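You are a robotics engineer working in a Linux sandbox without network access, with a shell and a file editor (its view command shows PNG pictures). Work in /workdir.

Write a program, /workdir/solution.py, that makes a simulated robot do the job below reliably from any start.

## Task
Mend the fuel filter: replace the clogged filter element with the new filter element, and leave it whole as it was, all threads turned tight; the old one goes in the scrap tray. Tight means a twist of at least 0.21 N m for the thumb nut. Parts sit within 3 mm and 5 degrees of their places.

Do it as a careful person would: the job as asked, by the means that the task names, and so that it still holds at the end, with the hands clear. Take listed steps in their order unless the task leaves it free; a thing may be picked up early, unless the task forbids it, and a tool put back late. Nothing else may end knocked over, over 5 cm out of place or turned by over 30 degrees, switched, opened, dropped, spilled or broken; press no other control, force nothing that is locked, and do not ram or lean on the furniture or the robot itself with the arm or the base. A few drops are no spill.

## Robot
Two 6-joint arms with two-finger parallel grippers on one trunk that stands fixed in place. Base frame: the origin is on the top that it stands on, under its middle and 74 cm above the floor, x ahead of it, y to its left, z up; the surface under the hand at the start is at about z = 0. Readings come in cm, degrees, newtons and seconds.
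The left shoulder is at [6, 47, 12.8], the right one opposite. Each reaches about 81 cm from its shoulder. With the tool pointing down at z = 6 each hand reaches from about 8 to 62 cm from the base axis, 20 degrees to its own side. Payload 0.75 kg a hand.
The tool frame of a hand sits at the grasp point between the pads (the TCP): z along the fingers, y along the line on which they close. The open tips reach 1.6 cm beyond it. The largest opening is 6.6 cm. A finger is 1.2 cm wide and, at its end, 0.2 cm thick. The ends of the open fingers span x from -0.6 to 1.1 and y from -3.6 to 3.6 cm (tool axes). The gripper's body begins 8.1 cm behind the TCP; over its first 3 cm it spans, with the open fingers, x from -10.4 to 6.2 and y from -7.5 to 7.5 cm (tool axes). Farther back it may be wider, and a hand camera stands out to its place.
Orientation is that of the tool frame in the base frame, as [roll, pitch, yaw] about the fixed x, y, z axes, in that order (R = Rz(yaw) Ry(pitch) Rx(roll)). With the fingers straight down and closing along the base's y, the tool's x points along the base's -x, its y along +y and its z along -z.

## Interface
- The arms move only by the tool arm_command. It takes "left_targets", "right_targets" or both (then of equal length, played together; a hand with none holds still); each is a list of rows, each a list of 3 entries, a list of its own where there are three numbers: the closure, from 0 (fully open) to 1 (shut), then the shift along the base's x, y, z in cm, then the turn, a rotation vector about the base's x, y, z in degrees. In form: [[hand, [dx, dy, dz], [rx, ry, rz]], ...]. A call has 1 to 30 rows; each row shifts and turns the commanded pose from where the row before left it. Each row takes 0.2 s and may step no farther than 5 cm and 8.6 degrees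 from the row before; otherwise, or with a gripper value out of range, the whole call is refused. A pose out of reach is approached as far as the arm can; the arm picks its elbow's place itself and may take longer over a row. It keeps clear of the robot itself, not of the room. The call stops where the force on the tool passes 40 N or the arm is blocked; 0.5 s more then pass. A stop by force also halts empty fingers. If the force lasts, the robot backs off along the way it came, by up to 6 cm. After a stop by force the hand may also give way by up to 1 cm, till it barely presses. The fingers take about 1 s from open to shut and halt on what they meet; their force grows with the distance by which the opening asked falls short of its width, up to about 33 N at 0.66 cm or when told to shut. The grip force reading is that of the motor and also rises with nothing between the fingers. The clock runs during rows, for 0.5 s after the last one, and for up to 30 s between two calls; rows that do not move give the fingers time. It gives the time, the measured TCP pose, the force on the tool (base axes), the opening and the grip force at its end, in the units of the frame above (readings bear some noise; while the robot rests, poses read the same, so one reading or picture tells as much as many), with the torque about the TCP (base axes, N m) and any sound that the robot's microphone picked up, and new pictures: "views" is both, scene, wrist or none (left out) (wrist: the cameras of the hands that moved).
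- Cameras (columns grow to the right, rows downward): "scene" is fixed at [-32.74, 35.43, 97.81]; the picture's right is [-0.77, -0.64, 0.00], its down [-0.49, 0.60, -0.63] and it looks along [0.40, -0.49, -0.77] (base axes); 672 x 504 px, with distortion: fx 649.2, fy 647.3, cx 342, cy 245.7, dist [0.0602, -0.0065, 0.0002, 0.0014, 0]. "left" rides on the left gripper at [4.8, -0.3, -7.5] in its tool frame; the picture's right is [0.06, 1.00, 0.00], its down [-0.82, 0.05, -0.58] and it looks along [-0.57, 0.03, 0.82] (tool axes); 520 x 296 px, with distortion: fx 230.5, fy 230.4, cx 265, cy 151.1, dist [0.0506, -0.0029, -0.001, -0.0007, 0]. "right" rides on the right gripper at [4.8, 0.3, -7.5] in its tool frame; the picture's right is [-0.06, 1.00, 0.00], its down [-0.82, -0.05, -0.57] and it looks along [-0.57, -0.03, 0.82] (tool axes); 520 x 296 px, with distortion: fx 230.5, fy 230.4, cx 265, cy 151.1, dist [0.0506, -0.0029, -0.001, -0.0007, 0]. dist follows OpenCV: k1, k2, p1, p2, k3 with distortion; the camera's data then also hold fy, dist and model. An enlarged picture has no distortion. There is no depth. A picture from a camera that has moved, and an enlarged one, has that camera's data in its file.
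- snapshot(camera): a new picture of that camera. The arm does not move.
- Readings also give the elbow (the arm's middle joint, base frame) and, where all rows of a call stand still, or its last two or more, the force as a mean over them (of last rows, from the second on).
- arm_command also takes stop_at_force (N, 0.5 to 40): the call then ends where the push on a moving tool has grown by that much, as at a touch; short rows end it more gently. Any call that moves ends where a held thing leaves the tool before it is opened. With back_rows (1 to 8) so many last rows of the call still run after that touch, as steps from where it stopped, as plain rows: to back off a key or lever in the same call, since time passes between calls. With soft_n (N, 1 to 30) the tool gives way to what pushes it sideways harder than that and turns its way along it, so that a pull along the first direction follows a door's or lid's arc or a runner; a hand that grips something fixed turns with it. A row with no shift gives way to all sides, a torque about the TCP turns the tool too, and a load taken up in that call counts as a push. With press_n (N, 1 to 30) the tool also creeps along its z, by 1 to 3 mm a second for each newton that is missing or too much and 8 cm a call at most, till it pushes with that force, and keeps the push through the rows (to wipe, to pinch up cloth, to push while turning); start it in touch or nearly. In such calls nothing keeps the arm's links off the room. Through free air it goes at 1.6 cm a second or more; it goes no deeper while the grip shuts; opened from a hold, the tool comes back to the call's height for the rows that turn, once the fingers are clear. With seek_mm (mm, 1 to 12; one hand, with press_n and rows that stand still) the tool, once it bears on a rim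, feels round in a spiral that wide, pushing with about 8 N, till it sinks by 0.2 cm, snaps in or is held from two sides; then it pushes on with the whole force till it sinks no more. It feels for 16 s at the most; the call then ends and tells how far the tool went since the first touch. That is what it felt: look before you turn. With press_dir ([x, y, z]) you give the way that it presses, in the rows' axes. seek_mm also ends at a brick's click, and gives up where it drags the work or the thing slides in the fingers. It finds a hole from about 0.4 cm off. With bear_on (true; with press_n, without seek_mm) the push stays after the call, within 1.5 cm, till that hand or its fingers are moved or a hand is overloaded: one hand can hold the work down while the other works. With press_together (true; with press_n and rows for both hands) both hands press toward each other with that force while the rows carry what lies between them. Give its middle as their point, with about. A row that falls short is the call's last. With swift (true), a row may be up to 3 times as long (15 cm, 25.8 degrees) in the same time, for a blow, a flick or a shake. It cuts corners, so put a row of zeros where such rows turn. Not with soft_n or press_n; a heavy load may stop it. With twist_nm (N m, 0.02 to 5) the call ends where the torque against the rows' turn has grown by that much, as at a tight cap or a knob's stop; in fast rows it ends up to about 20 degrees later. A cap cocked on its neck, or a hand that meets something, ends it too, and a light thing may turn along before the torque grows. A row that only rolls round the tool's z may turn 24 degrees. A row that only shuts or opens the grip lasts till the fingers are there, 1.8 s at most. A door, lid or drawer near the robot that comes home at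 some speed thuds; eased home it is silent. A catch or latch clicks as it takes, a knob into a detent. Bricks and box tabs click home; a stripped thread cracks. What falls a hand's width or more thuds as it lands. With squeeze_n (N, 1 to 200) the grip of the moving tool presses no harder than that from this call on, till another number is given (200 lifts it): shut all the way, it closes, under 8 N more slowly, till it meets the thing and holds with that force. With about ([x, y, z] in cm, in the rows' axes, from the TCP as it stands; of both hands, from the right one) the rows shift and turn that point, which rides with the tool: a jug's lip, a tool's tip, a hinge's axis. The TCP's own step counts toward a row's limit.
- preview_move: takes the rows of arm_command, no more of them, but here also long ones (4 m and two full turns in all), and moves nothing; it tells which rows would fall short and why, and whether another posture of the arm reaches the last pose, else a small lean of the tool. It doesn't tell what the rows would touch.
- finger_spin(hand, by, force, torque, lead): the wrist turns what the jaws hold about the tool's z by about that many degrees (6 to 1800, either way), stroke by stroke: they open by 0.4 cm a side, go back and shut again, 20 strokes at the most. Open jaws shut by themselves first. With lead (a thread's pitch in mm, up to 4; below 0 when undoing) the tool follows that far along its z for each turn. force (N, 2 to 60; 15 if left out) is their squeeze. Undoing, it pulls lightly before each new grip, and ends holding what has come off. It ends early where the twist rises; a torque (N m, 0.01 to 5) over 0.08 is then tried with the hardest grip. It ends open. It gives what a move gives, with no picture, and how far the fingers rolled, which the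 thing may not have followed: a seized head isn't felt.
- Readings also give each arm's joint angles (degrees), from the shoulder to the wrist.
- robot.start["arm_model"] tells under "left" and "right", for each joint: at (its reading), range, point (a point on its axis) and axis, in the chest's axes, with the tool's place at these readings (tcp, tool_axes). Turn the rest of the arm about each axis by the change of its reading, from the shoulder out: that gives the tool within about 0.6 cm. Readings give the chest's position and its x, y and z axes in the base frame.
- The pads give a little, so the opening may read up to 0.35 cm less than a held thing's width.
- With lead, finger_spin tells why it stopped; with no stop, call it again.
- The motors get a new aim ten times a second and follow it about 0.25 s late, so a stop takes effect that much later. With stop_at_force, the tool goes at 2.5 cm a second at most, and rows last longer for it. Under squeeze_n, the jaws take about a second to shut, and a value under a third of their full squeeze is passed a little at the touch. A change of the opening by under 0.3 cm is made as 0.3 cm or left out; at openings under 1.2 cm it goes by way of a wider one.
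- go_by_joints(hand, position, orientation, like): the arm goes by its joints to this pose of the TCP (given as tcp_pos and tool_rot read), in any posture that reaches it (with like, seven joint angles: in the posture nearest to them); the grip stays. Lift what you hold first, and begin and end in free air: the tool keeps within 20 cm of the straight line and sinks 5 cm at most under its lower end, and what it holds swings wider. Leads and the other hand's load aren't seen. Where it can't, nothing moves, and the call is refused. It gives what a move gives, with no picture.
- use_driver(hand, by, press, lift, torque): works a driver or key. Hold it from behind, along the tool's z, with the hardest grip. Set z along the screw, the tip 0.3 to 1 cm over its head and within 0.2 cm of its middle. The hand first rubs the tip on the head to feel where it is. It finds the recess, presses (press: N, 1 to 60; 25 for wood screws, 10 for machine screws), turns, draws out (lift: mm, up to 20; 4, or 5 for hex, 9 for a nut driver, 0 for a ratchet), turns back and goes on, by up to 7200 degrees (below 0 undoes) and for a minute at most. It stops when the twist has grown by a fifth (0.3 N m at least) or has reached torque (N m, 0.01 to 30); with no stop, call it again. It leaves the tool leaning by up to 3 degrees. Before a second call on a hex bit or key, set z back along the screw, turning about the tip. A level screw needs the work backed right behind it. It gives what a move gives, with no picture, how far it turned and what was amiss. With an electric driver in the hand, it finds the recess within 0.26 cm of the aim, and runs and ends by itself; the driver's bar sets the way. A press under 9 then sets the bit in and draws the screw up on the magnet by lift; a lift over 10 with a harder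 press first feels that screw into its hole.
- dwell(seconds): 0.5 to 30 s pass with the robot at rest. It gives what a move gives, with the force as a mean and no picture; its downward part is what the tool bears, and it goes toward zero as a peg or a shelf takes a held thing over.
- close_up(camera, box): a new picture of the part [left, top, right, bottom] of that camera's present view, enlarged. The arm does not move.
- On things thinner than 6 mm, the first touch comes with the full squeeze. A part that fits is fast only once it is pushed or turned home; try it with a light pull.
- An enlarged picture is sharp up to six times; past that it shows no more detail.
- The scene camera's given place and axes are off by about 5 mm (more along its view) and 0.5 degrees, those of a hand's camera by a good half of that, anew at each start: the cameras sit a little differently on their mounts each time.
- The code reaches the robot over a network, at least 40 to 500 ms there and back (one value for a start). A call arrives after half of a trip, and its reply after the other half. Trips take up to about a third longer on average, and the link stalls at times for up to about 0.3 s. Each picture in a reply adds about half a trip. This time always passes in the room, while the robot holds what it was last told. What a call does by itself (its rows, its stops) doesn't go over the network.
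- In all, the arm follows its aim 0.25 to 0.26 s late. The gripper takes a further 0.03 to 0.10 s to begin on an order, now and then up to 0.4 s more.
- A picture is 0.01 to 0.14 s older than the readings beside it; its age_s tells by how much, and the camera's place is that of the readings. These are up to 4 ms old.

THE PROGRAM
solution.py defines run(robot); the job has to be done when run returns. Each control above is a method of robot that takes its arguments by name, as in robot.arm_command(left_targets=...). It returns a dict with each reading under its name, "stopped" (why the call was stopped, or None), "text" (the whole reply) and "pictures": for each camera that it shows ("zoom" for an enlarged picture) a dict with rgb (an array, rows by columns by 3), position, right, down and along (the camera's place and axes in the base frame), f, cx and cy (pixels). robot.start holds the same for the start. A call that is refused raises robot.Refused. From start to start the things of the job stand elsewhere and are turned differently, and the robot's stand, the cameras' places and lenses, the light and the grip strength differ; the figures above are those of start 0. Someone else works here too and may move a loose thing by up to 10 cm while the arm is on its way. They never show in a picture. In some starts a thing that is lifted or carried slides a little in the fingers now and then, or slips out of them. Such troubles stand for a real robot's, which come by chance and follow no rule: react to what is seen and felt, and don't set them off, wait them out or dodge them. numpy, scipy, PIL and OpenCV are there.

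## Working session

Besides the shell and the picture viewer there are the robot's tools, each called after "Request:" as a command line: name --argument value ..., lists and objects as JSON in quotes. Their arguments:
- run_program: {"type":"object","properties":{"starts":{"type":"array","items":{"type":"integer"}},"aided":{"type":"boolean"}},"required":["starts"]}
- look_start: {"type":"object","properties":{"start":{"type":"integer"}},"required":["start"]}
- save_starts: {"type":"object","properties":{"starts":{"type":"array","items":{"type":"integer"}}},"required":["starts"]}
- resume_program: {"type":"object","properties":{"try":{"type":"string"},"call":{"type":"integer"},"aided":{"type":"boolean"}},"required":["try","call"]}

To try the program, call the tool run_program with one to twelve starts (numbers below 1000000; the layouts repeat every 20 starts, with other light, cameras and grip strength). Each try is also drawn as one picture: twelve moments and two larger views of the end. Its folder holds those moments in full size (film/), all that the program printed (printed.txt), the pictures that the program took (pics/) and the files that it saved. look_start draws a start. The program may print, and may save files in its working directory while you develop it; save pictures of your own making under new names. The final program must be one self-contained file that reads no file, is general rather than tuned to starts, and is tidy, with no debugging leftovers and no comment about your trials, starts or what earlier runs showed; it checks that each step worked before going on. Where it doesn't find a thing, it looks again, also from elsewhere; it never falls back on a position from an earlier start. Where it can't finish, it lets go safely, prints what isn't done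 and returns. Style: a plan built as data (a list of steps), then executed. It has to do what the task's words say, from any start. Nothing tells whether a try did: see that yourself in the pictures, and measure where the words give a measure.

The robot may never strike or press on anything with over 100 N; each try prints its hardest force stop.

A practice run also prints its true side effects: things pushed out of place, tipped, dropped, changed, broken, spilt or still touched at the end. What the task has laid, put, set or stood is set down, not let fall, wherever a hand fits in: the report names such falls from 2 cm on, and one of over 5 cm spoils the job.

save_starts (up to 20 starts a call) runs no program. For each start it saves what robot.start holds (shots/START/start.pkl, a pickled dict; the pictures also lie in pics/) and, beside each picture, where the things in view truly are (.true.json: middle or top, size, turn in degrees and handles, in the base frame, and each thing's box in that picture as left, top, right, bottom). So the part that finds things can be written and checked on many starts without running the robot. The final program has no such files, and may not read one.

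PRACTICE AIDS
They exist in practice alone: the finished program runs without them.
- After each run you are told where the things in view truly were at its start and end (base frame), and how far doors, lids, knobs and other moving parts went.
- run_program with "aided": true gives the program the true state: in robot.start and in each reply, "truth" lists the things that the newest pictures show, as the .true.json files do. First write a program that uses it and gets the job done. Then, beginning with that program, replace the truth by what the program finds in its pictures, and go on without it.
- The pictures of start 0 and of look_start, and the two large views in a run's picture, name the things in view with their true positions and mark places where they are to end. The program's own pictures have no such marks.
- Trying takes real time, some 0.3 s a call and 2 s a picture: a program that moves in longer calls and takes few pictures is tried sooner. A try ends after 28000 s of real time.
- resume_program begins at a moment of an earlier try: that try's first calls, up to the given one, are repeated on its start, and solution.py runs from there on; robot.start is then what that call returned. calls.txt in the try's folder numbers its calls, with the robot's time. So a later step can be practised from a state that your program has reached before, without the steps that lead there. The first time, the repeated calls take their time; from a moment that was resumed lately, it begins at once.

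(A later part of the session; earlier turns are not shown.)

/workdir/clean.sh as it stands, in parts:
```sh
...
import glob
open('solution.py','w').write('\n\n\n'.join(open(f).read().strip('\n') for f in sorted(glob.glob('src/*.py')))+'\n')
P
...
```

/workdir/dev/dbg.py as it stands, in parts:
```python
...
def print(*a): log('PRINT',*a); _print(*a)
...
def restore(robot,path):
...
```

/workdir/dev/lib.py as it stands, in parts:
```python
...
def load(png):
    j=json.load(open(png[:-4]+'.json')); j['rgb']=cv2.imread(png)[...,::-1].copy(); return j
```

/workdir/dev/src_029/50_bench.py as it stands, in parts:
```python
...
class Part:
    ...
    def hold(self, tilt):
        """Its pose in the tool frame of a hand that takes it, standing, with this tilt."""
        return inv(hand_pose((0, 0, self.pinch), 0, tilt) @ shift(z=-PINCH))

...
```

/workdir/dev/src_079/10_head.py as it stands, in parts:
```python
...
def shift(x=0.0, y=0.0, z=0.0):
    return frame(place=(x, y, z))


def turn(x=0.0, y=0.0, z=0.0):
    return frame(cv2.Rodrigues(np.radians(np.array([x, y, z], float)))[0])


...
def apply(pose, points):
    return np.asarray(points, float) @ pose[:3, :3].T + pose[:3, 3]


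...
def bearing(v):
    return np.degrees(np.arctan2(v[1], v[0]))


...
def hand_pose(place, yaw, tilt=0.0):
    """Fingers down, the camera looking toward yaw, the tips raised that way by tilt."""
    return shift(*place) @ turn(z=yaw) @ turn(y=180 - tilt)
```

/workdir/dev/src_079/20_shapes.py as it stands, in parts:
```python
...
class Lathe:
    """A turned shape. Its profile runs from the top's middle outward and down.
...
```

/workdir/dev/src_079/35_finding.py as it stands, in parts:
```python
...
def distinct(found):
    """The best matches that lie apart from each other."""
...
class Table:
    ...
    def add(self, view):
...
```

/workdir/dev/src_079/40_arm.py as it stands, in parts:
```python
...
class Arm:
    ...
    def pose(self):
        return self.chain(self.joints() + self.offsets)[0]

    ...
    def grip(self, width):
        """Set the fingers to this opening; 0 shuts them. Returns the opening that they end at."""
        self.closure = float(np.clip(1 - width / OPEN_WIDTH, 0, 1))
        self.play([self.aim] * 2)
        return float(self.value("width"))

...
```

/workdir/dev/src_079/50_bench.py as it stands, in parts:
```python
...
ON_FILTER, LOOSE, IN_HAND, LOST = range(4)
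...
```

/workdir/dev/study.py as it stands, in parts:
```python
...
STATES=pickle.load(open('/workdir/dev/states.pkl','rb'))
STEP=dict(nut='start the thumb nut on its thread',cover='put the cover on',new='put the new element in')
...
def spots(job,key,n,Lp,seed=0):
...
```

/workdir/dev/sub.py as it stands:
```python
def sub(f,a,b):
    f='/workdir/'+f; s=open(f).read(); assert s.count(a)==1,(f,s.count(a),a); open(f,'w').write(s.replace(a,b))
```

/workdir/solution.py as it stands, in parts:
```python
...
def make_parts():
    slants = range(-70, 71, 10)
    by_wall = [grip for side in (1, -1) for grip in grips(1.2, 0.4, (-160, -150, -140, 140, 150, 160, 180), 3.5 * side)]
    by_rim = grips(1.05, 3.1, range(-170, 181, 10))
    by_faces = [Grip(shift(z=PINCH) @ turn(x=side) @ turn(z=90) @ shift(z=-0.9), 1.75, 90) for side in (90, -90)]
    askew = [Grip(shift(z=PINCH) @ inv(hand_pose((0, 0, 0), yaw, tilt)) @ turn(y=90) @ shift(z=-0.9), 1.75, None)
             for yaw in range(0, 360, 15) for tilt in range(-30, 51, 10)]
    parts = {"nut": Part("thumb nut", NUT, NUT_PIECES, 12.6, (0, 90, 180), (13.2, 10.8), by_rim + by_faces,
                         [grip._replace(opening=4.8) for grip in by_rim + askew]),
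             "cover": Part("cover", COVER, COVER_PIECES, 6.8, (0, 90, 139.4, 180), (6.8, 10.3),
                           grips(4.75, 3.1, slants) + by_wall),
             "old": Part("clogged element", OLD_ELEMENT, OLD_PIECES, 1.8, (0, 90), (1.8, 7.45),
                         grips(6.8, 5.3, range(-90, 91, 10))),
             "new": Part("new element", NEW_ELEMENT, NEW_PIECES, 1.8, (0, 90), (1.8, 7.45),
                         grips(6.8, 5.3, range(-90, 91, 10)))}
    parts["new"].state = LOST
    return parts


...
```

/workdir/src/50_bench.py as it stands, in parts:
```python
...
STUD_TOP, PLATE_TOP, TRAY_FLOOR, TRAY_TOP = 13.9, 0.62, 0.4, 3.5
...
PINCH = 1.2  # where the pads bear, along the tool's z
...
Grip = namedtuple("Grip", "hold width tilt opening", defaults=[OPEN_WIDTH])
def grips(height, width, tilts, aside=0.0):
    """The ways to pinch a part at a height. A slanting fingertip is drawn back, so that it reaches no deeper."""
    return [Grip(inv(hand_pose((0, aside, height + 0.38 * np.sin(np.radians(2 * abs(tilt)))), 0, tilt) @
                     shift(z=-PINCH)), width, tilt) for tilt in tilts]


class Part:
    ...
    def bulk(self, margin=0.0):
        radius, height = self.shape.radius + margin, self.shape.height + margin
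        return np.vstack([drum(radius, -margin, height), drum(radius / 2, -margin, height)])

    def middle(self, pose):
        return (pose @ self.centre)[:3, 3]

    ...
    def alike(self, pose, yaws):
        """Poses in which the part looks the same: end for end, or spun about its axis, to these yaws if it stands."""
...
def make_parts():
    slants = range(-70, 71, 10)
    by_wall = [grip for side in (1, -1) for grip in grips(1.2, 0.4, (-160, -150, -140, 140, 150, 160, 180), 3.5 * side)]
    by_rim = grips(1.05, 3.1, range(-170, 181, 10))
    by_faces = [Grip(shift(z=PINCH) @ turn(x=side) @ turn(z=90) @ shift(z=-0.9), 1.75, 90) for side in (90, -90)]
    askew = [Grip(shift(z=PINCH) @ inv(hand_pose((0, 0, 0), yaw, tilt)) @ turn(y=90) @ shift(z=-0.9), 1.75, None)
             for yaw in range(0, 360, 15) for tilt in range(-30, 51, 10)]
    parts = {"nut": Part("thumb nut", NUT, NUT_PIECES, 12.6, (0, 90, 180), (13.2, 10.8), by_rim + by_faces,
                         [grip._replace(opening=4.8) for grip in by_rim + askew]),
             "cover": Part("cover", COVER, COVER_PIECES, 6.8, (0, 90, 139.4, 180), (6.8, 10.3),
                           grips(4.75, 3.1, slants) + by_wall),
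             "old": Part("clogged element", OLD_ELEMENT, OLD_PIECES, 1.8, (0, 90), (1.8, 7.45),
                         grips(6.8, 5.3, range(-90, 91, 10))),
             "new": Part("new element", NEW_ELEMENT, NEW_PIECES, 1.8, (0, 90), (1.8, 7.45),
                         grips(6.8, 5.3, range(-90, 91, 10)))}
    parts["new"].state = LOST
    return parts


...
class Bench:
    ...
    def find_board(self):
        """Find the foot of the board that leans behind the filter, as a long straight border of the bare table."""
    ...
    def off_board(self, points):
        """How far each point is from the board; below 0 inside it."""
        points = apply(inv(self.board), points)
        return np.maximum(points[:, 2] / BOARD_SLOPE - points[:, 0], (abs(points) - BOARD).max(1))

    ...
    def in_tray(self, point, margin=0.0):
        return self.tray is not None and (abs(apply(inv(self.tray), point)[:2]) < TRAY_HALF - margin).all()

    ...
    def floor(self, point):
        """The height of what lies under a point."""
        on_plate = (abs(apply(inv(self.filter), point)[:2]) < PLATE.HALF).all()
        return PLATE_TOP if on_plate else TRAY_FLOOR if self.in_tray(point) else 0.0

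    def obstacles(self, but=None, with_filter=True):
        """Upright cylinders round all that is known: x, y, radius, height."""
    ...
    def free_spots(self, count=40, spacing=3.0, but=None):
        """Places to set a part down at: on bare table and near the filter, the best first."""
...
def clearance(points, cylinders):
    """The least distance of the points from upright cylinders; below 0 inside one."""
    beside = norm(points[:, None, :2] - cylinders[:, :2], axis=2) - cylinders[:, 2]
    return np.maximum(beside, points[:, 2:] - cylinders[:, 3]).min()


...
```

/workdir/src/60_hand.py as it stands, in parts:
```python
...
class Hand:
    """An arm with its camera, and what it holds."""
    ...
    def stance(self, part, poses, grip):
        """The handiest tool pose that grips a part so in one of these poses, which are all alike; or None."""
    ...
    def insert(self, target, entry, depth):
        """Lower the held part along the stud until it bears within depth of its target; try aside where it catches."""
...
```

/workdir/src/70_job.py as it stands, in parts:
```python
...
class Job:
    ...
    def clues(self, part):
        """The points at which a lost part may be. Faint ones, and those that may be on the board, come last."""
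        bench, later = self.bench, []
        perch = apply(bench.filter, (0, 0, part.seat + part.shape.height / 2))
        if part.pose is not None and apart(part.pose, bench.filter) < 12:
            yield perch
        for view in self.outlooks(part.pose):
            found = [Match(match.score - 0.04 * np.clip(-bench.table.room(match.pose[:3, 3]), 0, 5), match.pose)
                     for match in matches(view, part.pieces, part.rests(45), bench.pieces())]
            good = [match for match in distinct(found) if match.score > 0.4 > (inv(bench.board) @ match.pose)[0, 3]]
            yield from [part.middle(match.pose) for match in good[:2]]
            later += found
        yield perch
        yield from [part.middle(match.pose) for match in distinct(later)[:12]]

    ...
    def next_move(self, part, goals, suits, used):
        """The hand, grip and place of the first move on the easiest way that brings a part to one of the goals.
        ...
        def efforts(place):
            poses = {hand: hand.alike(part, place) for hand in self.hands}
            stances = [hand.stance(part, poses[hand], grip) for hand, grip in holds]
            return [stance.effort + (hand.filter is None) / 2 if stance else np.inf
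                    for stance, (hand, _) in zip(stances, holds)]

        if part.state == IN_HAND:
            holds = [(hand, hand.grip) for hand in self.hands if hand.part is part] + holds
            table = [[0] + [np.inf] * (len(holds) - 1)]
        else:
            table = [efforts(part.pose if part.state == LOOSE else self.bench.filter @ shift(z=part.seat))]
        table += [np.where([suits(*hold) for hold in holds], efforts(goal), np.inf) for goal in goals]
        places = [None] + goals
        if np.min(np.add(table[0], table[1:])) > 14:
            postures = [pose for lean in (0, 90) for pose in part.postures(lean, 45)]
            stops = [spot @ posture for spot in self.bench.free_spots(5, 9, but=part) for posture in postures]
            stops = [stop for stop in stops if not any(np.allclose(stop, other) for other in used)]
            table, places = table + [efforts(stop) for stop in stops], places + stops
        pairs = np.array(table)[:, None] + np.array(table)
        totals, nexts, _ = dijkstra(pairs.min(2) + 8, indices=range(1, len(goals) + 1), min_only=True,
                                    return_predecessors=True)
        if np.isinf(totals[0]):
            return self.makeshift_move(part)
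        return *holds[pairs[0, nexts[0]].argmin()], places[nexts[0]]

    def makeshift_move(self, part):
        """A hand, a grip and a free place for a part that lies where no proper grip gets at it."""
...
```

```bash
cd /workdir && cat > dev/cmp.py <<'EOF'
import pickle,sys,collections,numpy as np
for names in sys.argv[1:]:
    R=sum((pickle.load(open(f'/tmp/{names}{k}.pkl','rb')) for k in (0,1)),[])
    g=np.array([r['gap'] for r in R]); c=collections.Counter((r['key'],r['res']) for r in R if r['res'] in 'XL')
    print(names,len(R),'X',dict(c),'into board >0.5/1.5/2.5:',(g<-.5).sum(),(g<-1.5).sum(),(g<-2.5).sum(),'moves',np.mean([int(r['res']) for r in R if r['res'].isdigit()]).round(2))
EOF
python3 dev/cmp.py a b
cat > dev/t54.py <<'EOF'
import sys; names=sys.argv[1]; sys.argv=['x','/workdir/src']
exec(open('/workdir/dev/study.py').read().split("if __name__=='__main__'")[0])
R=sum((pickle.load(open(f'/tmp/{names}{k}.pkl','rb')) for k in (0,1)),[])
for lay in (13,16,3,5,0,4,2,17):
  for key in ('nut','cover','new'):
    run,st=STATES[lay]; job=restore(Rb,f"{run}/state_{st[STEP[key]]}.pkl"); b=job.bench; p=b.parts[key]; CACHE.clear(); b.fixtures=b.fixtures[:3]; b.find_board()
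    for h in job.hands: h.barred=[]
    for r in [r for r in R if r['lay']==lay and r['key']==key and r['res']=='X']:
        p.state,p.pose=LOOSE,r['pose']; pts=apply(p.pose,p.bulk())
        first=[g.tilt for h in job.hands for g in list(p.grips)+list(p.makeshifts) if h.stance(p,h.alike(p,p.pose),g)]
        print(lay,key,r['spot'][:2].round(1),'lean',r['lean'],'axis',round(bearing(p.pose[:3,2])),'F',b.filter[:2,3].round(),'to pole %.1f'%(norm(pts[:,:2],axis=1).min()-4.4),'other %.1f'%clearance(pts,b.obstacles(p)[1:]),'board %.1f'%b.off_board(pts).min(),'first grips',len(first))
EOF
python3 dev/t54.py b
```

```text
a 1440 X {('nut', 'X'): 12, ('new', 'X'): 14, ('cover', 'X'): 7} into board >0.5/1.5/2.5: 139 112 87 moves 1.3
b 1440 X {('nut', 'X'): 15, ('new', 'X'): 20, ('cover', 'X'): 7} into board >0.5/1.5/2.5: 23 6 2 moves 1.32
13 nut [ 5.2 -1.9] lean 90 axis -24 F [ 12. -10.] to pole 0.2 other 4.3 board 28.4 first grips 0
13 new [-12.5  -5.8] lean 90 axis 6 F [ 12. -10.] to pole 4.7 other 16.6 board 41.8 first grips 0
13 new [ 0.1 -6.7] lean 90 axis -176 F [ 12. -10.] to pole 1.0 other 4.0 board 29.2 first grips 0
13 new [ 1.1 -6.4] lean 90 axis -176 F [ 12. -10.] to pole 0.6 other 3.1 board 28.3 first grips 0
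13 new [0.4 7.9] lean 90 axis -171 F [ 12. -10.] to pole 1.3 other 3.4 board 32.0 first grips 5
13 new [-13.7   1.1] lean 90 axis -102 F [ 12. -10.] to pole 6.8 other 18.4 board 47.0 first grips 0
16 nut [-3.2 -5.1] lean 90 axis 83 F [11. -9.] to pole 0.3 other 9.2 board 25.4 first grips 0
16 nut [-4.4 -4. ] lean 90 axis -166 F [11. -9.] to pole 0.1 other 10.9 board 26.6 first grips 0
16 nut [-13.8  -5.2] lean 0 axis 0 F [11. -9.] to pole 8.7 other 19.6 board 35.3 first grips 0
16 nut [-5.4  8.6] lean 90 axis 66 F [11. -9.] to pole 3.9 other 10.9 board 26.7 first grips 26
16 nut [11.5  0.6] lean 180 axis -27 F [11. -9.] to pole 5.5 other 1.1 board 9.8 first grips 2
16 nut [5.6 9.9] lean 180 axis -2 F [11. -9.] to pole 5.4 other 0.1 board 15.2 first grips 3
16 nut [5.9 4. ] lean 90 axis 174 F [11. -9.] to pole 1.0 other 0.4 board 15.9 first grips 0
16 nut [-4.1 12.5] lean 180 axis 84 F [11. -9.] to pole 7.2 other 9.9 board 24.8 first grips 20
16 cover [-5.4  8.6] lean 180 axis 66 F [11. -9.] to pole 2.2 other 9.0 board 24.2 first grips 14
16 cover [-4.1 12.5] lean 90 axis 84 F [11. -9.] to pole 4.8 other 7.5 board 24.0 first grips 7
16 cover [-9.   9.6] lean 90 axis 75 F [11. -9.] to pole 4.1 other 12.0 board 28.7 first grips 7
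16 cover [-3.2 -8.4] lean 90 axis 153 F [11. -9.] to pole 1.2 other 3.7 board 23.4 first grips 0
16 cover [-4.7 11.2] lean 180 axis -99 F [11. -9.] to pole 4.1 other 8.4 board 23.4 first grips 14
16 new [-13.8  -5.2] lean 90 axis 6 F [11. -9.] to pole 5.8 other 11.8 board 32.9 first grips 0
16 new [-15.    1.6] lean 90 axis -102 F [11. -9.] to pole 8.2 other 17.7 board 35.4 first grips 0
16 new [8.4 3.5] lean 90 axis 141 F [11. -9.] to pole 0.9 other 0.4 board 10.5 first grips 0
3 nut [ 34.1 -14.8] lean 0 axis 0 F [ 27. -15.] to pole 31.2 other 1.7 board -0.8 first grips 0
5 cover [ 14.6 -31.6] lean 90 axis -110 F [ 16. -15.] to pole 25.7 other 6.4 board 14.1 first grips 0
5 new [ 28.2 -15.8] lean 90 axis -8 F [ 16. -15.] to pole 23.1 other 0.8 board 1.5 first grips 0
5 new [ 29.9 -11.2] lean 90 axis 62 F [ 16. -15.] to pole 24.6 other 0.4 board 2.0 first grips 0
0 nut [-1.8 -5.4] lean 90 axis 83 F [ 12. -10.] to pole 0.3 other 9.2 board 28.4 first grips 0
0 nut [-12.3  -5.5] lean 0 axis 0 F [ 12. -10.] to pole 7.5 other 19.6 board 38.1 first grips 0
0 nut [-3.9  8.4] lean 90 axis 66 F [ 12. -10.] to pole 3.1 other 10.0 board 26.2 first grips 24
0 nut [ 5.4 -1.7] lean 90 axis -24 F [ 12. -10.] to pole 0.3 other 3.9 board 20.5 first grips 0
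0 nut [-2.7 12.2] lean 180 axis 84 F [ 12. -10.] to pole 6.5 other 9.0 board 23.4 first grips 20
0 new [3.2 8.7] lean 90 axis -49 F [ 12. -10.] to pole 1.1 other 0.2 board 17.7 first grips 10
0 new [-13.2  -5.6] lean 90 axis 6 F [ 12. -10.] to pole 5.3 other 10.6 board 36.5 first grips 0
0 new [-0.6 -6.5] lean 90 axis -176 F [ 12. -10.] to pole 0.4 other 4.0 board 24.8 first grips 0
0 new [-5.3 12.5] lean 90 axis -149 F [ 12. -10.] to pole 6.6 other 8.3 board 23.4 first grips 10
0 new [-4.3 13.5] lean 90 axis -153 F [ 12. -10.] to pole 7.0 other 7.4 board 22.1 first grips 10
0 new [-5.   5.1] lean 90 axis 56 F [ 12. -10.] to pole 0.6 other 8.4 board 25.5 first grips 2
0 new [ 0.4 -6.2] lean 90 axis -176 F [ 12. -10.] to pole 1.0 other 3.1 board 23.7 first grips 0
0 new [-0.3  8.1] lean 90 axis -171 F [ 12. -10.] to pole 1.8 other 3.8 board 20.0 first grips 7
0 new [-14.4   1.2] lean 90 axis -102 F [ 12. -10.] to pole 7.5 other 16.5 board 36.4 first grips 0
2 cover [39.8  8.4] lean 139.4 axis 107 F [26.  5.] to pole 32.5 other 5.3 board 1.3 first grips 3
17 new [ 29.8 -28. ] lean 90 axis -53 F [ 26. -15.] to pole 32.0 other 0.4 board 7.4 first grips 0
```

```bash
cd /workdir && cat > /tmp/e2.py <<'EOF'
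import sys; sys.path.insert(0,'/workdir/dev')
from sub import sub
B='src/50_bench.py'; H='src/60_hand.py'; J='src/70_job.py'
sub(J,'''            good = [match for match in distinct(found) if match.score > 0.4 > (inv(bench.board) @ match.pose)[0, 3]]
            yield from [part.middle(match.pose) for match in good[:2]]
''','''            good = [part.middle(match.pose) for match in distinct(found) if match.score > 0.4]
            yield from [point for point in good if apply(inv(bench.board), point)[0] < 0][:2]
''')
sub(J,'''        places = [None] + goals
        if np.min(np.add(table[0], table[1:])) > 14:
            postures = [pose for lean in (0, 90) for pose in part.postures(lean, 45)]
            stops = [spot @ posture for spot in self.bench.free_spots(5, 9, but=part) for posture in postures]
            stops = [stop for stop in stops if not any(np.allclose(stop, other) for other in used)]
            table, places = table + [efforts(stop) for stop in stops], places + stops
        pairs = np.array(table)[:, None] + np.array(table)
        totals, nexts, _ = dijkstra(pairs.min(2) + 8, indices=range(1, len(goals) + 1), min_only=True,
                                    return_predecessors=True)
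        if np.isinf(totals[0]):
            return self.makeshift_move(part)
        return *holds[pairs[0, nexts[0]].argmin()], places[nexts[0]]
''','''        places, spots = [None] + goals, self.bench.free_spots(15, 9, but=part)
        for more, bearable in (([], 22), (spots[:5], 80), (spots[5:], 1000)):
            stops = [spot @ posture for spot in more for lean in (0, 90) for posture in part.postures(lean, 45)]
            stops = [stop for stop in stops if not any(np.allclose(stop, other) for other in used)]
            table, places = table + [efforts(stop) for stop in stops], places + stops
            pairs = np.array(table)[:, None] + np.array(table)
            totals, nexts, _ = dijkstra(pairs.min(2) + 8, indices=range(1, len(goals) + 1), min_only=True,
                                        return_predecessors=True)
            if totals[0] < bearable:
                return *holds[pairs[0, nexts[0]].argmin()], places[nexts[0]]
        return self.makeshift_move(part)
''')
EOF
python3 /tmp/e2.py && (python3 dev/study.py /workdir/src /tmp/c0.pkl 60 13 16 3 5 > /tmp/c0.txt 2>&1 & python3 dev/study.py /workdir/src /tmp/c1.pkl 60 0 4 2 17 > /tmp/c1.txt 2>&1; wait; cat /tmp/c0.txt /tmp/c1.txt; python3 dev/cmp.py a b c; python3 dev/t54.py c)
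```

```text
13 nut 2100222022022220122321013310202210022010X0022122232220122022 57s
13 cover 222100222112200220112220120200222112202222102221121222222221 49s
13 new 1111111X121211111111111X1121111111111121111X11111X1111112111 37s
16 nut 210220X~0~2~X0X22331XX1031210X0201002X1~~X2201210~20122111~1 59s
16 cover 0011202201122100022122212202222212122222121X2~12112022102112 47s
16 new 11111X1111111111111111121112111211X111112122111111111X111211 35s
3 nut 210022012221~2131131200221020201201122021222120101112022211X 47s
3 cover 222221222201222020212021210211222200212202212222202210121111 47s
3 new 111111111121111111212111111111121112111111111111111111111111 28s
5 nut 210022~0220222220122230031120222100220102001212~!22011202220 49s
5 cover 22220202222112202112222012020022120222X102221110222221221021 49s
5 new 111122111211X11221221112212121112121111111X12111221112122111 37s
0 nut 210220X2022220X2233101X31020210022010X002122~322012210222012 56s
0 cover 001221120022011220120002221220222121022120222222221222121220 49s
0 new 112111X11212111111112X112111211121121112112X112111X111111112 38s
4 nut 220231121~22221122230~12411140311212211211111~433~01221320!1 53s
4 cover 22200~221222022201220210002222022~122222220222022022212111~1 51s
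4 new 111111111111111121121111111111111111211112111111111112121111 28s
2 nut 220221121222221122231124111403211231221112111112243310122132 55s
2 cover 222002221220022201122021200022222202211102221222X11212220222 54s
2 new 121111111121211111111112111211111111121111111111111111112111 29s
17 nut 210220120222220122130131102022210220220120012122222011202220 48s
17 cover 22200~221122222011220212000222122022111022111021122122210212 31s
17 new 112111111112112111111111112111121121112111111112111X11211111 37s
a 1440 X {('nut', 'X'): 12, ('new', 'X'): 14, ('cover', 'X'): 7} into board >0.5/1.5/2.5: 139 112 87 moves 1.3
b 1440 X {('nut', 'X'): 15, ('new', 'X'): 20, ('cover', 'X'): 7} into board >0.5/1.5/2.5: 23 6 2 moves 1.32
c 1440 X {('nut', 'X'): 14, ('new', 'X'): 14, ('cover', 'X'): 3} into board >0.5/1.5/2.5: 22 6 2 moves 1.32
13 nut [ 5.2 -1.9] lean 90 axis -24 F [ 12. -10.] to pole 0.2 other 4.3 board 28.4 first grips 0
13 new [-12.5  -5.8] lean 90 axis 6 F [ 12. -10.] to pole 4.7 other 16.6 board 41.8 first grips 0
13 new [ 0.1 -6.7] lean 90 axis -176 F [ 12. -10.] to pole 1.0 other 4.0 board 29.2 first grips 0
13 new [ 1.1 -6.4] lean 90 axis -176 F [ 12. -10.] to pole 0.6 other 3.1 board 28.3 first grips 0
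13 new [-13.7   1.1] lean 90 axis -102 F [ 12. -10.] to pole 6.8 other 18.4 board 47.0 first grips 0
16 nut [-3.2 -5.1] lean 90 axis 83 F [11. -9.] to pole 0.3 other 9.2 board 25.4 first grips 0
16 nut [-4.4 -4. ] lean 90 axis -166 F [11. -9.] to pole 0.1 other 10.9 board 26.6 first grips 0
16 nut [-13.8  -5.2] lean 0 axis 0 F [11. -9.] to pole 8.7 other 19.6 board 35.3 first grips 0
16 nut [-5.4  8.6] lean 90 axis 66 F [11. -9.] to pole 3.9 other 10.9 board 26.7 first grips 26
16 nut [11.5  0.6] lean 180 axis -27 F [11. -9.] to pole 5.5 other 1.1 board 9.8 first grips 2
16 nut [5.6 9.9] lean 180 axis -2 F [11. -9.] to pole 5.4 other 0.1 board 15.2 first grips 3
16 nut [5.9 4. ] lean 90 axis 174 F [11. -9.] to pole 1.0 other 0.4 board 15.9 first grips 0
16 nut [-4.1 12.5] lean 180 axis 84 F [11. -9.] to pole 7.2 other 9.9 board 24.8 first grips 20
16 cover [-3.2 -8.4] lean 90 axis 153 F [11. -9.] to pole 1.2 other 3.7 board 23.4 first grips 0
16 new [-13.8  -5.2] lean 90 axis 6 F [11. -9.] to pole 5.8 other 11.8 board 32.9 first grips 0
16 new [-15.    1.6] lean 90 axis -102 F [11. -9.] to pole 8.2 other 17.7 board 35.4 first grips 0
16 new [8.4 3.5] lean 90 axis 141 F [11. -9.] to pole 0.9 other 0.4 board 10.5 first grips 0
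3 nut [ 34.1 -14.8] lean 0 axis 0 F [ 27. -15.] to pole 31.2 other 1.7 board -0.8 first grips 0
5 cover [ 14.6 -31.6] lean 90 axis -110 F [ 16. -15.] to pole 25.7 other 6.4 board 14.1 first grips 0
5 new [ 28.2 -15.8] lean 90 axis -8 F [ 16. -15.] to pole 23.1 other 0.8 board 1.5 first grips 0
5 new [ 29.9 -11.2] lean 90 axis 62 F [ 16. -15.] to pole 24.6 other 0.4 board 2.0 first grips 0
0 nut [-1.8 -5.4] lean 90 axis 83 F [ 12. -10.] to pole 0.3 other 9.2 board 28.4 first grips 0
0 nut [-12.3  -5.5] lean 0 axis 0 F [ 12. -10.] to pole 7.5 other 19.6 board 38.1 first grips 0
0 nut [-3.9  8.4] lean 90 axis 66 F [ 12. -10.] to pole 3.1 other 10.0 board 26.2 first grips 24
0 nut [ 5.4 -1.7] lean 90 axis -24 F [ 12. -10.] to pole 0.3 other 3.9 board 20.5 first grips 0
0 new [-13.2  -5.6] lean 90 axis 6 F [ 12. -10.] to pole 5.3 other 10.6 board 36.5 first grips 0
0 new [-0.6 -6.5] lean 90 axis -176 F [ 12. -10.] to pole 0.4 other 4.0 board 24.8 first grips 0
0 new [ 0.4 -6.2] lean 90 axis -176 F [ 12. -10.] to pole 1.0 other 3.1 board 23.7 first grips 0
0 new [-14.4   1.2] lean 90 axis -102 F [ 12. -10.] to pole 7.5 other 16.5 board 36.4 first grips 0
2 cover [39.8  8.4] lean 139.4 axis 107 F [26.  5.] to pole 32.5 other 5.3 board 1.3 first grips 3
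17 new [ 29.8 -28. ] lean 90 axis -53 F [ 26. -15.] to pole 32.0 other 0.4 board 7.4 first grips 0
```

```bash
cd /workdir && python3 - <<'EOF'
import glob,re,numpy as np
seen=set(); rows=[]
for f in sorted(glob.glob('runs/*/log.txt')):
    run=f.split('/')[1]; n=int(run.split('start')[1]); 
    if int(run[:3])<28: continue
    L=open(f).read().split('\n'); F=None; pend=None
    src=open(f.replace('log.txt','solution.py')).read()
    if 'STRESS' in src or 'stress' in src: continue
    for l in L:
        m=re.search(r'calibrated \w+ \[\s*(\S+)\s+(\S+)',l)
        if m: F=np.array([float(m[1]),float(m[2])])
        m=re.search(r'the (thumb nut|cover|new element|clogged element) slipped',l)
        if m: pend=m[1]
        m=re.search(r'inspected (thumb nut|cover|new element|clogged element) .*True \[\s*(\S+)\s+(\S+)\s+(\S+?)\s*\] lean (\d+)',l)
        if m and pend==m[1] and F is not None:
            p=np.array([float(m[k]) for k in (2,3,4)]); key=(n,pend,round(p[0]/2),round(p[1]/2))
            if key not in seen: seen.add(key); rows.append((run,pend,p,int(m[5]),F))
            pend=None
for name in ('thumb nut','cover','new element','clogged element'):
    print(name)
    for r in rows:
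        if r[1]==name: print('  ',r[0],r[2].round(1),'lean',r[3],'rel',(r[2][:2]-r[4]).round(0),'pole %.0f'%np.linalg.norm(r[2][:2]))
EOF
```

```text
thumb nut
   033_start44 [13.4  4.5  0.9] lean 1 rel [-13.  -0.] pole 14
   034_start104 [32.  -9.8  0.9] lean 1 rel [  5. -15.] pole 33
   035_start219 [25.8 -6.4  1.6] lean 89 rel [ 12. -11.] pole 27
   035_start219 [20.5  7.6  0.9] lean 179 rel [7. 2.] pole 22
   036_start216 [  2.4 -21.    0.9] lean 1 rel [ -9. -12.] pole 21
   036_start216 [  4.7 -24.9   0.9] lean 179 rel [ -6. -15.] pole 25
   036_start231 [-2.3 35.   0.9] lean 180 rel [-30.  30.] pole 35
   036_start231 [15.8  4.8  1.6] lean 90 rel [-12.  -0.] pole 17
   036_start236 [ -1.8 -18.    0.9] lean 1 rel [-13.  -9.] pole 18
   037_start226 [19.4 -7.6  0.9] lean 2 rel [ -8. -13.] pole 21
   037_start226 [11.8 -5.7  0.9] lean 180 rel [-15. -11.] pole 13
   037_start226 [19.9  0.4  0.9] lean 179 rel [-7. -5.] pole 20
   037_start226 [13.3  2.8  0.9] lean 1 rel [-14.  -2.] pole 14
   038_start241 [26.6  5.  14.2] lean 3 rel [-0. -0.] pole 27
   038_start241 [13.3  3.   0.9] lean 1 rel [-14.  -2.] pole 14
   042_start39 [ 14.5 -12.6   1.3] lean 179 rel [  1. -17.] pole 19
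   045_start213 [  4.7 -29.5   0.9] lean 1 rel [ -7. -20.] pole 30
   045_start219 [27.   6.1  0.9] lean 1 rel [14.  0.] pole 28
   045_start228 [ -1.2 -17.9   0.9] lean 1 rel [-13.  -8.] pole 18
   045_start241 [1.9 6.2 1.6] lean 89 rel [-25.   1.] pole 6
   047_start2006 [13.9 27.3  0.9] lean 180 rel [-13.  22.] pole 31
   047_start2006 [14.4 23.9  0.9] lean 180 rel [-13.  19.] pole 28
   049_start3006 [15.2 13.   0.9] lean 1 rel [-12.   8.] pole 20
   050_start3012 [35.9  8.7  0.9] lean 1 rel [10.  4.] pole 37
   050_start3014 [ 18.2 -25.1   0.9] lean 1 rel [  6. -15.] pole 31
   050_start3014 [ 18.3 -24.3   0.9] lean 1 rel [  6. -14.] pole 30
   050_start3039 [22.3  5.4  0.9] lean 0 rel [ 9. -0.] pole 23
   053_start0 [ 13.3 -29.6   0.9] lean 179 rel [  2. -20.] pole 32
   054_start0 [  1.2 -17.9   0.9] lean 180 rel [-10.  -8.] pole 18
   054_start0 [ 18.7 -18.7   0.9] lean 1 rel [ 7. -9.] pole 26
   057_start241 [ 33.3 -12.2   1.6] lean 90 rel [  6. -17.] pole 35
   057_start241 [13.5 -7.   1.6] lean 90 rel [-13. -12.] pole 15
   057_start3021 [26.4  4.8 14.2] lean 4 rel [-1. -0.] pole 27
   077_start3200 [ -0.5 -16.8   0.9] lean 2 rel [-12.  -7.] pole 17
   077_start3205 [ 16.2 -15.2  13.9] lean 3 rel [-0.  0.] pole 22
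   077_start3217 [ 26.1 -14.5  14.1] lean 2 rel [-0.  0.] pole 30
cover
   034_start104 [14.1 -0.7  2.9] lean 0 rel [-13.  -6.] pole 14
   036_start228 [ -4.2 -10.3   3.7] lean 91 rel [-16.  -0.] pole 11
   036_start231 [ 4.7 12.3  2.9] lean 179 rel [-23.   7.] pole 13
   036_start231 [13.2 17.6  2.9] lean 0 rel [-15.  13.] pole 22
   037_start226 [8.8 6.5 2.9] lean 0 rel [-18.   1.] pole 11
   043_start79 [13.8  4.9  9.6] lean 0 rel [-0.  0.] pole 15
   045_start19 [13.7  4.9  9.7] lean 0 rel [-0.  0.] pole 15
   045_start213 [28.2 -7.3  2.9] lean 0 rel [16.  3.] pole 29
   045_start216 [11.  -9.4  9.5] lean 0 rel [-0. -0.] pole 14
   045_start231 [16.7 15.3  2.9] lean 0 rel [-11.  10.] pole 23
   049_start3006 [27.5  4.6  9.7] lean 0 rel [ 1. -0.] pole 28
   050_start3012 [15.5  0.8  2.9] lean 0 rel [-11.  -4.] pole 16
   050_start3014 [ 23.4 -16.6   2.9] lean 0 rel [11. -7.] pole 29
   050_start3015 [  4.9 -26.2   2.9] lean 0 rel [ -8. -16.] pole 27
   050_start3033 [  8.9 -25.9   2.9] lean 0 rel [ -3. -16.] pole 27
   050_start3039 [13.7  4.6  9.7] lean 1 rel [ 1. -1.] pole 14
   054_start0 [11.5 -9.7  9.6] lean 1 rel [-0.  0.] pole 15
   054_start0 [ -1.5 -18.2   2.9] lean 0 rel [-13.  -8.] pole 18
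   057_start241 [13.5  1.5  2.9] lean 0 rel [-13.  -4.] pole 14
   057_start39 [24.5 18.3  2.9] lean 0 rel [11. 13.] pole 31
   077_start3200 [ 26.7 -22.3   2.9] lean 0 rel [ 14. -13.] pole 35
   078_start3202 [13.8 16.6  2.9] lean 0 rel [-12.  12.] pole 22
   078_start3219 [13.8  4.9  9.7] lean 1 rel [ 1. -1.] pole 15
new element
   033_start100 [ 12.2 -23.    4.1] lean 0 rel [  1. -13.] pole 26
   033_start44 [ 18.3 -10.3   4.1] lean 0 rel [ -8. -15.] pole 21
   035_start211 [ 37.  -13.    4.1] lean 0 rel [  9. -18.] pole 39
   035_start213 [ 21.4 -21.    4.1] lean 0 rel [ 10. -11.] pole 30
   035_start213 [ 16.4 -22.    2.7] lean 87 rel [  5. -12.] pole 27
   036_start216 [  9.4 -25.9   4.1] lean 0 rel [ -2. -16.] pole 28
   037_start226 [15.8 -6.7  2.7] lean 90 rel [-11. -12.] pole 17
   037_start226 [ 18.  -20.7   2.7] lean 90 rel [ -9. -26.] pole 27
   038_start228 [ 21.1 -25.4   4.1] lean 0 rel [ 10. -16.] pole 33
   042_start19 [11.8 15.9  4.1] lean 0 rel [-2. 11.] pole 20
   042_start19 [12.4 17.2  4.1] lean 0 rel [-1. 12.] pole 21
   045_start219 [12.2 16.3  4.1] lean 0 rel [-1. 11.] pole 20
   045_start219 [10.  21.5  2.7] lean 90 rel [-3. 16.] pole 24
   045_start219 [19.8 28.   4.1] lean 1 rel [ 7. 22.] pole 34
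   045_start226 [27.1 -8.6  4.1] lean 0 rel [  0. -14.] pole 28
   050_start3015 [ 15.2 -21.6   4.1] lean 0 rel [  3. -12.] pole 26
   050_start3031 [ 36.9 -12.6   4.1] lean 0 rel [  9. -18.] pole 39
   050_start3031 [ 36.4 -13.3   4.1] lean 0 rel [  9. -18.] pole 39
   057_start3021 [ 36.6 -13.7   4.1] lean 0 rel [ 10. -19.] pole 39
   078_start3202 [ 30.  -15.3   4.1] lean 0 rel [  4. -20.] pole 34
   078_start3219 [12.  18.8  4.1] lean 0 rel [-1. 13.] pole 22
clogged element
   032_start44 [26.9  4.8  5.8] lean 1 rel [0. 0.] pole 27
   032_start48 [11.4 -9.8  5.8] lean 0 rel [ 0. -0.] pole 15
   035_start219 [13.6  4.6  5.6] lean 5 rel [ 1. -1.] pole 14
   043_start40 [11.6 -9.7  5.9] lean 2 rel [0. 0.] pole 15
   049_start3010 [26.4  5.1  6. ] lean 1 rel [-0.  0.] pole 27
   050_start3039 [ 8.5 -4.9  4.1] lean 0 rel [ -5. -10.] pole 10
   063_start3103 [32.8  5.7  3.1] lean 88 rel [ 5. 21.] pole 33
```

```bash
cd /workdir && cat > dev/t55.py <<'EOF'
# nuts in tight spots: near the pole's foot, the plate, the tray
import sys; mode=sys.argv[1:]; sys.argv=['x','/workdir/src']
exec(open('/workdir/dev/study.py').read().split("if __name__=='__main__'")[0])
Hand.stance=_st
def tight(job,n,seed=0):
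    rng=np.random.default_rng(seed); b=job.bench; p=b.parts['nut']; p.state=LOST; F=b.filter[:3,3]; ob=b.obstacles(); out=[]
    while len(out)<n:
        spot=F+rng.normal(0,10,3)*(1,1,0); l=(0,180,0,180,90)[rng.integers(5)]
        pose=shift(*spot[:2],b.floor(spot))@turn(z=rng.uniform(0,360))@p.postures(l,360)[0]
        pts=apply(pose,np.vstack([Lathe.spun(c,np.arange(12)*np.pi/6) for c in p.shape.corners]))
        if clearance(pts,ob)<0.05 or len({b.floor(x) for x in pts})>1 or b.off_board(pts).min()<0 or b.in_tray(spot) or norm(spot[:2])>9: continue
        out.append((spot,l,pose))
    return out
by_rim=lambda: grips(1.05,3.1,range(-170,181,10))
def spun(G,angles): return [g._replace(hold=g.hold@turn(z=a)) for g in G for a in angles]
for lay in map(int,mode):
    run,st=STATES[lay]; job=restore(Rb,f"{run}/state_{st[STEP['nut']]}.pkl"); b=job.bench; p=b.parts['nut']; b.fixtures=b.fixtures[:3]; b.rear=-1 if lay==19 else 1; b.find_board()
    for h in job.hands: h.barred=[]
    askew=[g for g in p.makeshifts if g.tilt is None]
    O=dict(now=list(p.grips)+list(p.makeshifts),
      narrow=[g._replace(opening=4.2) for g in by_rim()]+[g._replace(opening=4.2) for g in askew],
      fine=spun([g._replace(opening=4.8) for g in grips(1.05,3.1,range(-175,181,5))],(0,5,10)),
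      both=spun([g._replace(opening=4.2) for g in grips(1.05,3.1,range(-175,181,5))],(0,5,10)))
    C=tight(job,50); res={k:[] for k in O}
    for spot,l,pose in C:
        p.state,p.pose=LOOSE,pose; A={h:h.alike(p,pose) for h in job.hands}; ok=None
        for k,G in O.items():
            r=ok or any(h.stance(p,A[h],g) for h in job.hands for g in G); res[k].append(r)
            if k=='now': ok=r
    print(lay,{k:len(v)-sum(v) for k,v in res.items()},[(c[0][:2].round(1).tolist(),c[1]) for c,r in zip(C,res['both']) if not r],flush=True)
EOF
(python3 dev/t55.py 0 16 19 > /tmp/d0.txt 2>&1 & python3 dev/t55.py 13 5 8 > /tmp/d1.txt 2>&1; wait; cat /tmp/d0.txt /tmp/d1.txt)
```

```text
0 {'now': 23, 'narrow': 18, 'fine': 19, 'both': 17} [([6.0, -2.4], 90), ([6.0, -2.7], 180), ([3.3, -5.2], 180), ([1.9, -6.0], 180), ([-5.0, -3.7], 180), ([-6.1, -5.2], 0), ([5.4, -4.2], 0), ([6.5, -0.4], 0), ([-6.3, -2.9], 180), ([-5.9, 2.8], 180), ([5.7, -5.8], 90), ([-7.8, 0.0], 0), ([5.7, -3.2], 0), ([7.4, -1.1], 180), ([6.4, -0.9], 0), ([5.8, -4.6], 180), ([-6.4, -4.7], 180)]
16 {'now': 17, 'narrow': 15, 'fine': 12, 'both': 12} [([-6.4, -0.7], 0), ([-6.5, -3.5], 180), ([6.6, -1.2], 180), ([1.6, -6.2], 180), ([-7.7, -2.7], 180), ([-7.4, 3.0], 180), ([4.3, -5.5], 90), ([4.4, -4.3], 180), ([-6.1, -3.1], 0), ([-8.5, -0.9], 0), ([3.0, -5.9], 180), ([7.3, -0.1], 0)]
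19 {'now': 22, 'narrow': 22, 'fine': 22, 'both': 22} [([0.5, -6.3], 0), ([6.0, 2.1], 0), ([-5.8, 3.4], 0), ([6.0, 2.7], 0), ([5.7, 3.2], 0), ([6.2, -1.2], 0), ([4.1, 5.6], 180), ([6.4, 3.3], 90), ([-6.5, -2.0], 90), ([6.5, -1.3], 0), ([-6.3, 2.9], 180), ([-4.0, -4.7], 180), ([-5.9, 3.1], 180), ([5.3, -5.8], 0), ([5.0, 6.1], 180), ([5.5, 0.4], 90), ([5.5, -4.6], 0), ([6.6, 0.5], 90), ([0.2, -6.3], 180), ([4.9, 5.2], 180), ([6.3, 0.7], 180), ([6.2, -5.5], 180)]
13 {'now': 16, 'narrow': 16, 'fine': 15, 'both': 14} [([5.8, -2.7], 90), ([3.2, -5.5], 180), ([1.8, -6.3], 180), ([-5.2, -4.0], 180), ([2.8, 5.5], 0), ([5.3, -4.5], 0), ([-6.5, -3.2], 180), ([-6.1, 2.5], 180), ([-7.9, -0.2], 0), ([5.5, -3.4], 0), ([6.2, -1.2], 0), ([-6.6, -5.0], 180), ([5.9, -1.6], 180), ([-7.2, -1.4], 0)]
5 {'now': 6, 'narrow': 6, 'fine': 6, 'both': 6} [([-7.7, -3.4], 0), ([-3.9, -5.4], 0), ([-6.9, -2.3], 0), ([-4.8, -4.9], 180), ([-4.0, -5.2], 180), ([-6.6, -4.7], 0)]
8 {'now': 21, 'narrow': 18, 'fine': 18, 'both': 17} [([5.0, -2.5], 90), ([0.9, -6.1], 180), ([-6.0, -1.0], 0), ([-6.0, -3.8], 180), ([-7.1, -5.3], 0), ([7.0, -1.5], 180), ([-7.3, -3.0], 180), ([-7.0, 2.7], 180), ([4.7, -5.8], 90), ([-8.8, -0.0], 0), ([6.4, -1.1], 180), ([4.8, -4.6], 180), ([-7.4, -4.8], 180), ([-5.7, -3.4], 0), ([-8.1, -1.2], 0), ([4.2, 5.2], 180), ([4.3, -5.1], 0)]
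```

```bash
cd /workdir && cat > /tmp/e3.py <<'EOF'
import sys; sys.path.insert(0,'/workdir/dev')
from sub import sub
B='src/50_bench.py'
sub(B,'''    askew = [Grip(shift(z=PINCH) @ inv(hand_pose((0, 0, 0), yaw, tilt)) @ turn(y=90) @ shift(z=-0.9), 1.75, None)
             for yaw in range(0, 360, 15) for tilt in range(-30, 51, 10)]
''','''    askew = [Grip(shift(z=PINCH) @ inv(hand_pose((0, 0, 0), yaw, tilt)) @ turn(y=90) @ shift(z=-0.9), 1.75, None)
             for yaw in range(0, 360, 15) for tilt in range(-30, 51, 10)]
    spun = [grip._replace(hold=grip.hold @ turn(z=yaw)) for grip in by_rim for yaw in (0, 5, 10)]
''')
sub(B,'''for grip in by_rim + askew]''','''for grip in spun + askew]''')
EOF
python3 /tmp/e3.py; cat > dev/t56.py <<'EOF'
# nominal spots and efforts with the old and the new source
import sys; src,out=sys.argv[1:3]; sys.argv=['x',src]
exec(open('/workdir/dev/study.py').read().split("if __name__=='__main__'")[0])
Hand.stance=_st; R={}
for d in pickle.load(open('/workdir/dev/bare.pkl','rb')):
    run='/workdir/runs/'+d['run']; files=sorted(glob.glob(run+'/state_*.pkl'),key=lambda f:int(f.split('_')[-1][:-4]))
    if len(files)<6: continue
    job=restore(Rb,files[4]); b=job.bench; b.rear=-1 if d['lay']==19 else 1; main=job.main
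    if hasattr(b,'find_board'): b.find_board()
    if b.parts['new'].state!=LOOSE: continue
    row=[]
    for key in ('nut','cover'):
        part=b.parts[key]; r=None
        for spot in b.free_spots():
            if 20<norm(spot[:2,3]-main.arm.shoulder[:2])<50:
                s=main.stance(part,main.alike(part,spot,range(-45,46,15)),part.upright)
                if s: r=(*(spot[:2,3]-b.filter[:2,3]).round().astype(int).tolist(),round(s.effort)); part.state,part.pose=LOOSE,spot; break
        row.append(r)
    for key,goals,suits in (('old',[b.tray@shift(x,0,TRAY_FLOOR) for x in (0,1.5,-1.5)],lambda h,g:True),('new',[b.filter@shift(z=1.8)],lambda h,g:g.tilt in range(31))):
        p=b.parts[key]; h,g,pl=job.next_move(p,goals,suits,[]); s0=h.stance(p,h.alike(p,p.pose if p.state==LOOSE else b.filter@shift(z=p.seat)),g); s1=h.stance(p,h.alike(p,pl),g)
        row.append((h.arm.side[0],g.tilt,round(s0.effort),round(s1.effort),any(pl is x for x in goals)))
        p.state,p.pose=LOOSE,goals[0]
    R[d['run']]=(d['lay'],row)
pickle.dump(R,open(out,'wb'))
EOF
(python3 dev/t56.py /workdir/dev/src_079 /tmp/n0.pkl & python3 dev/t56.py /workdir/src /tmp/n1.pkl; wait); python3 - <<'EOF'
import pickle
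A,B=(pickle.load(open(f'/tmp/n{k}.pkl','rb')) for k in (0,1)); same=0
for k in sorted(A,key=lambda k:A[k][0]):
    if A[k]==B[k]: same+=1
    else: print(A[k][0],k,[(a,b) for a,b in zip(A[k][1],B[k][1]) if a!=b])
print(same,len(A))
EOF
```

```text
0 045_start40 [((13, -2, 0), (-14, -19, 0))]
0 049_start3000 [((12, -2, 0), (-10, -17, 0))]
0 053_start0 [((14, -13, 0), (12, -14, 0))]
0 054_start0 [((12, -13, 0), (12, -16, 0))]
0 057_start3020 [((13, -2, 0), (-14, -19, 0))]
0 061_start3100 [((12, -4, 0), (11, -2, 3))]
0 066_start3120 [((13, -10, 0), (-10, -17, 0))]
0 077_start3200 [((12, -11, 0), (11, -11, 0))]
3 049_start3003 [((-3, -15, 0), (-5, -15, 0)), ((-12, -9, 0), (-14, -9, 0))]
3 057_start3023 [((-3, -15, 0), (-5, -15, 0)), ((-12, -11, 0), (-12, -9, 0))]
3 061_start3103 [((-3, -15, 0), (-4, -15, 0)), ((-12, -11, 0), (-12, -9, 0))]
3 066_start3123 [((-1, -15, 0), (-4, -15, 0)), ((-12, -11, 0), (-13, -9, 0))]
5 057_start225 [((5, -15, 0), (3, -15, 0))]
5 057_start3025 [((5, -15, 0), (-13, 0, 3)), ((12, 5, 0), (5, -15, 0))]
5 077_start3205 [((12, 5, 0), (2, -15, 0))]
7 049_start3007 [((12, -4, 0), (-11, -17, 0))]
7 061_start3107 [((11, -4, 0), (-17, -17, 0))]
7 073_start3127 [((12, -4, 0), (-17, -17, 0))]
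8 066_start3128 [((11, 5, 0), (-11, -5, 1))]
13 045_start213 [((12, 2, 0), (12, 5, 0))]
13 050_start3013 [((14, 5, 0), (12, 5, 0))]
13 073_start3133 [((14, 2, 1), (-13, -8, 0)), ((-13, -8, 0), (-1, -16, 0))]
14 050_start3014 [((6, -16, 0), (4, -17, 0)), ((12, 4, 1), (-17, -8, 1))]
14 066_start3114 [((12, 2, 6), (-17, -10, 1)), ((-17, -10, 0), (3, -19, 0))]
14 078_start3214 [((7, -16, 0), (4, -17, 1)), ((12, 1, 1), (-12, -5, 1))]
16 066_start3116 [((10, -21, 0), (-23, -9, 20))]
19 078_start3219 [((-13, 12, 0), (12, 9, 0))]
74 101
```

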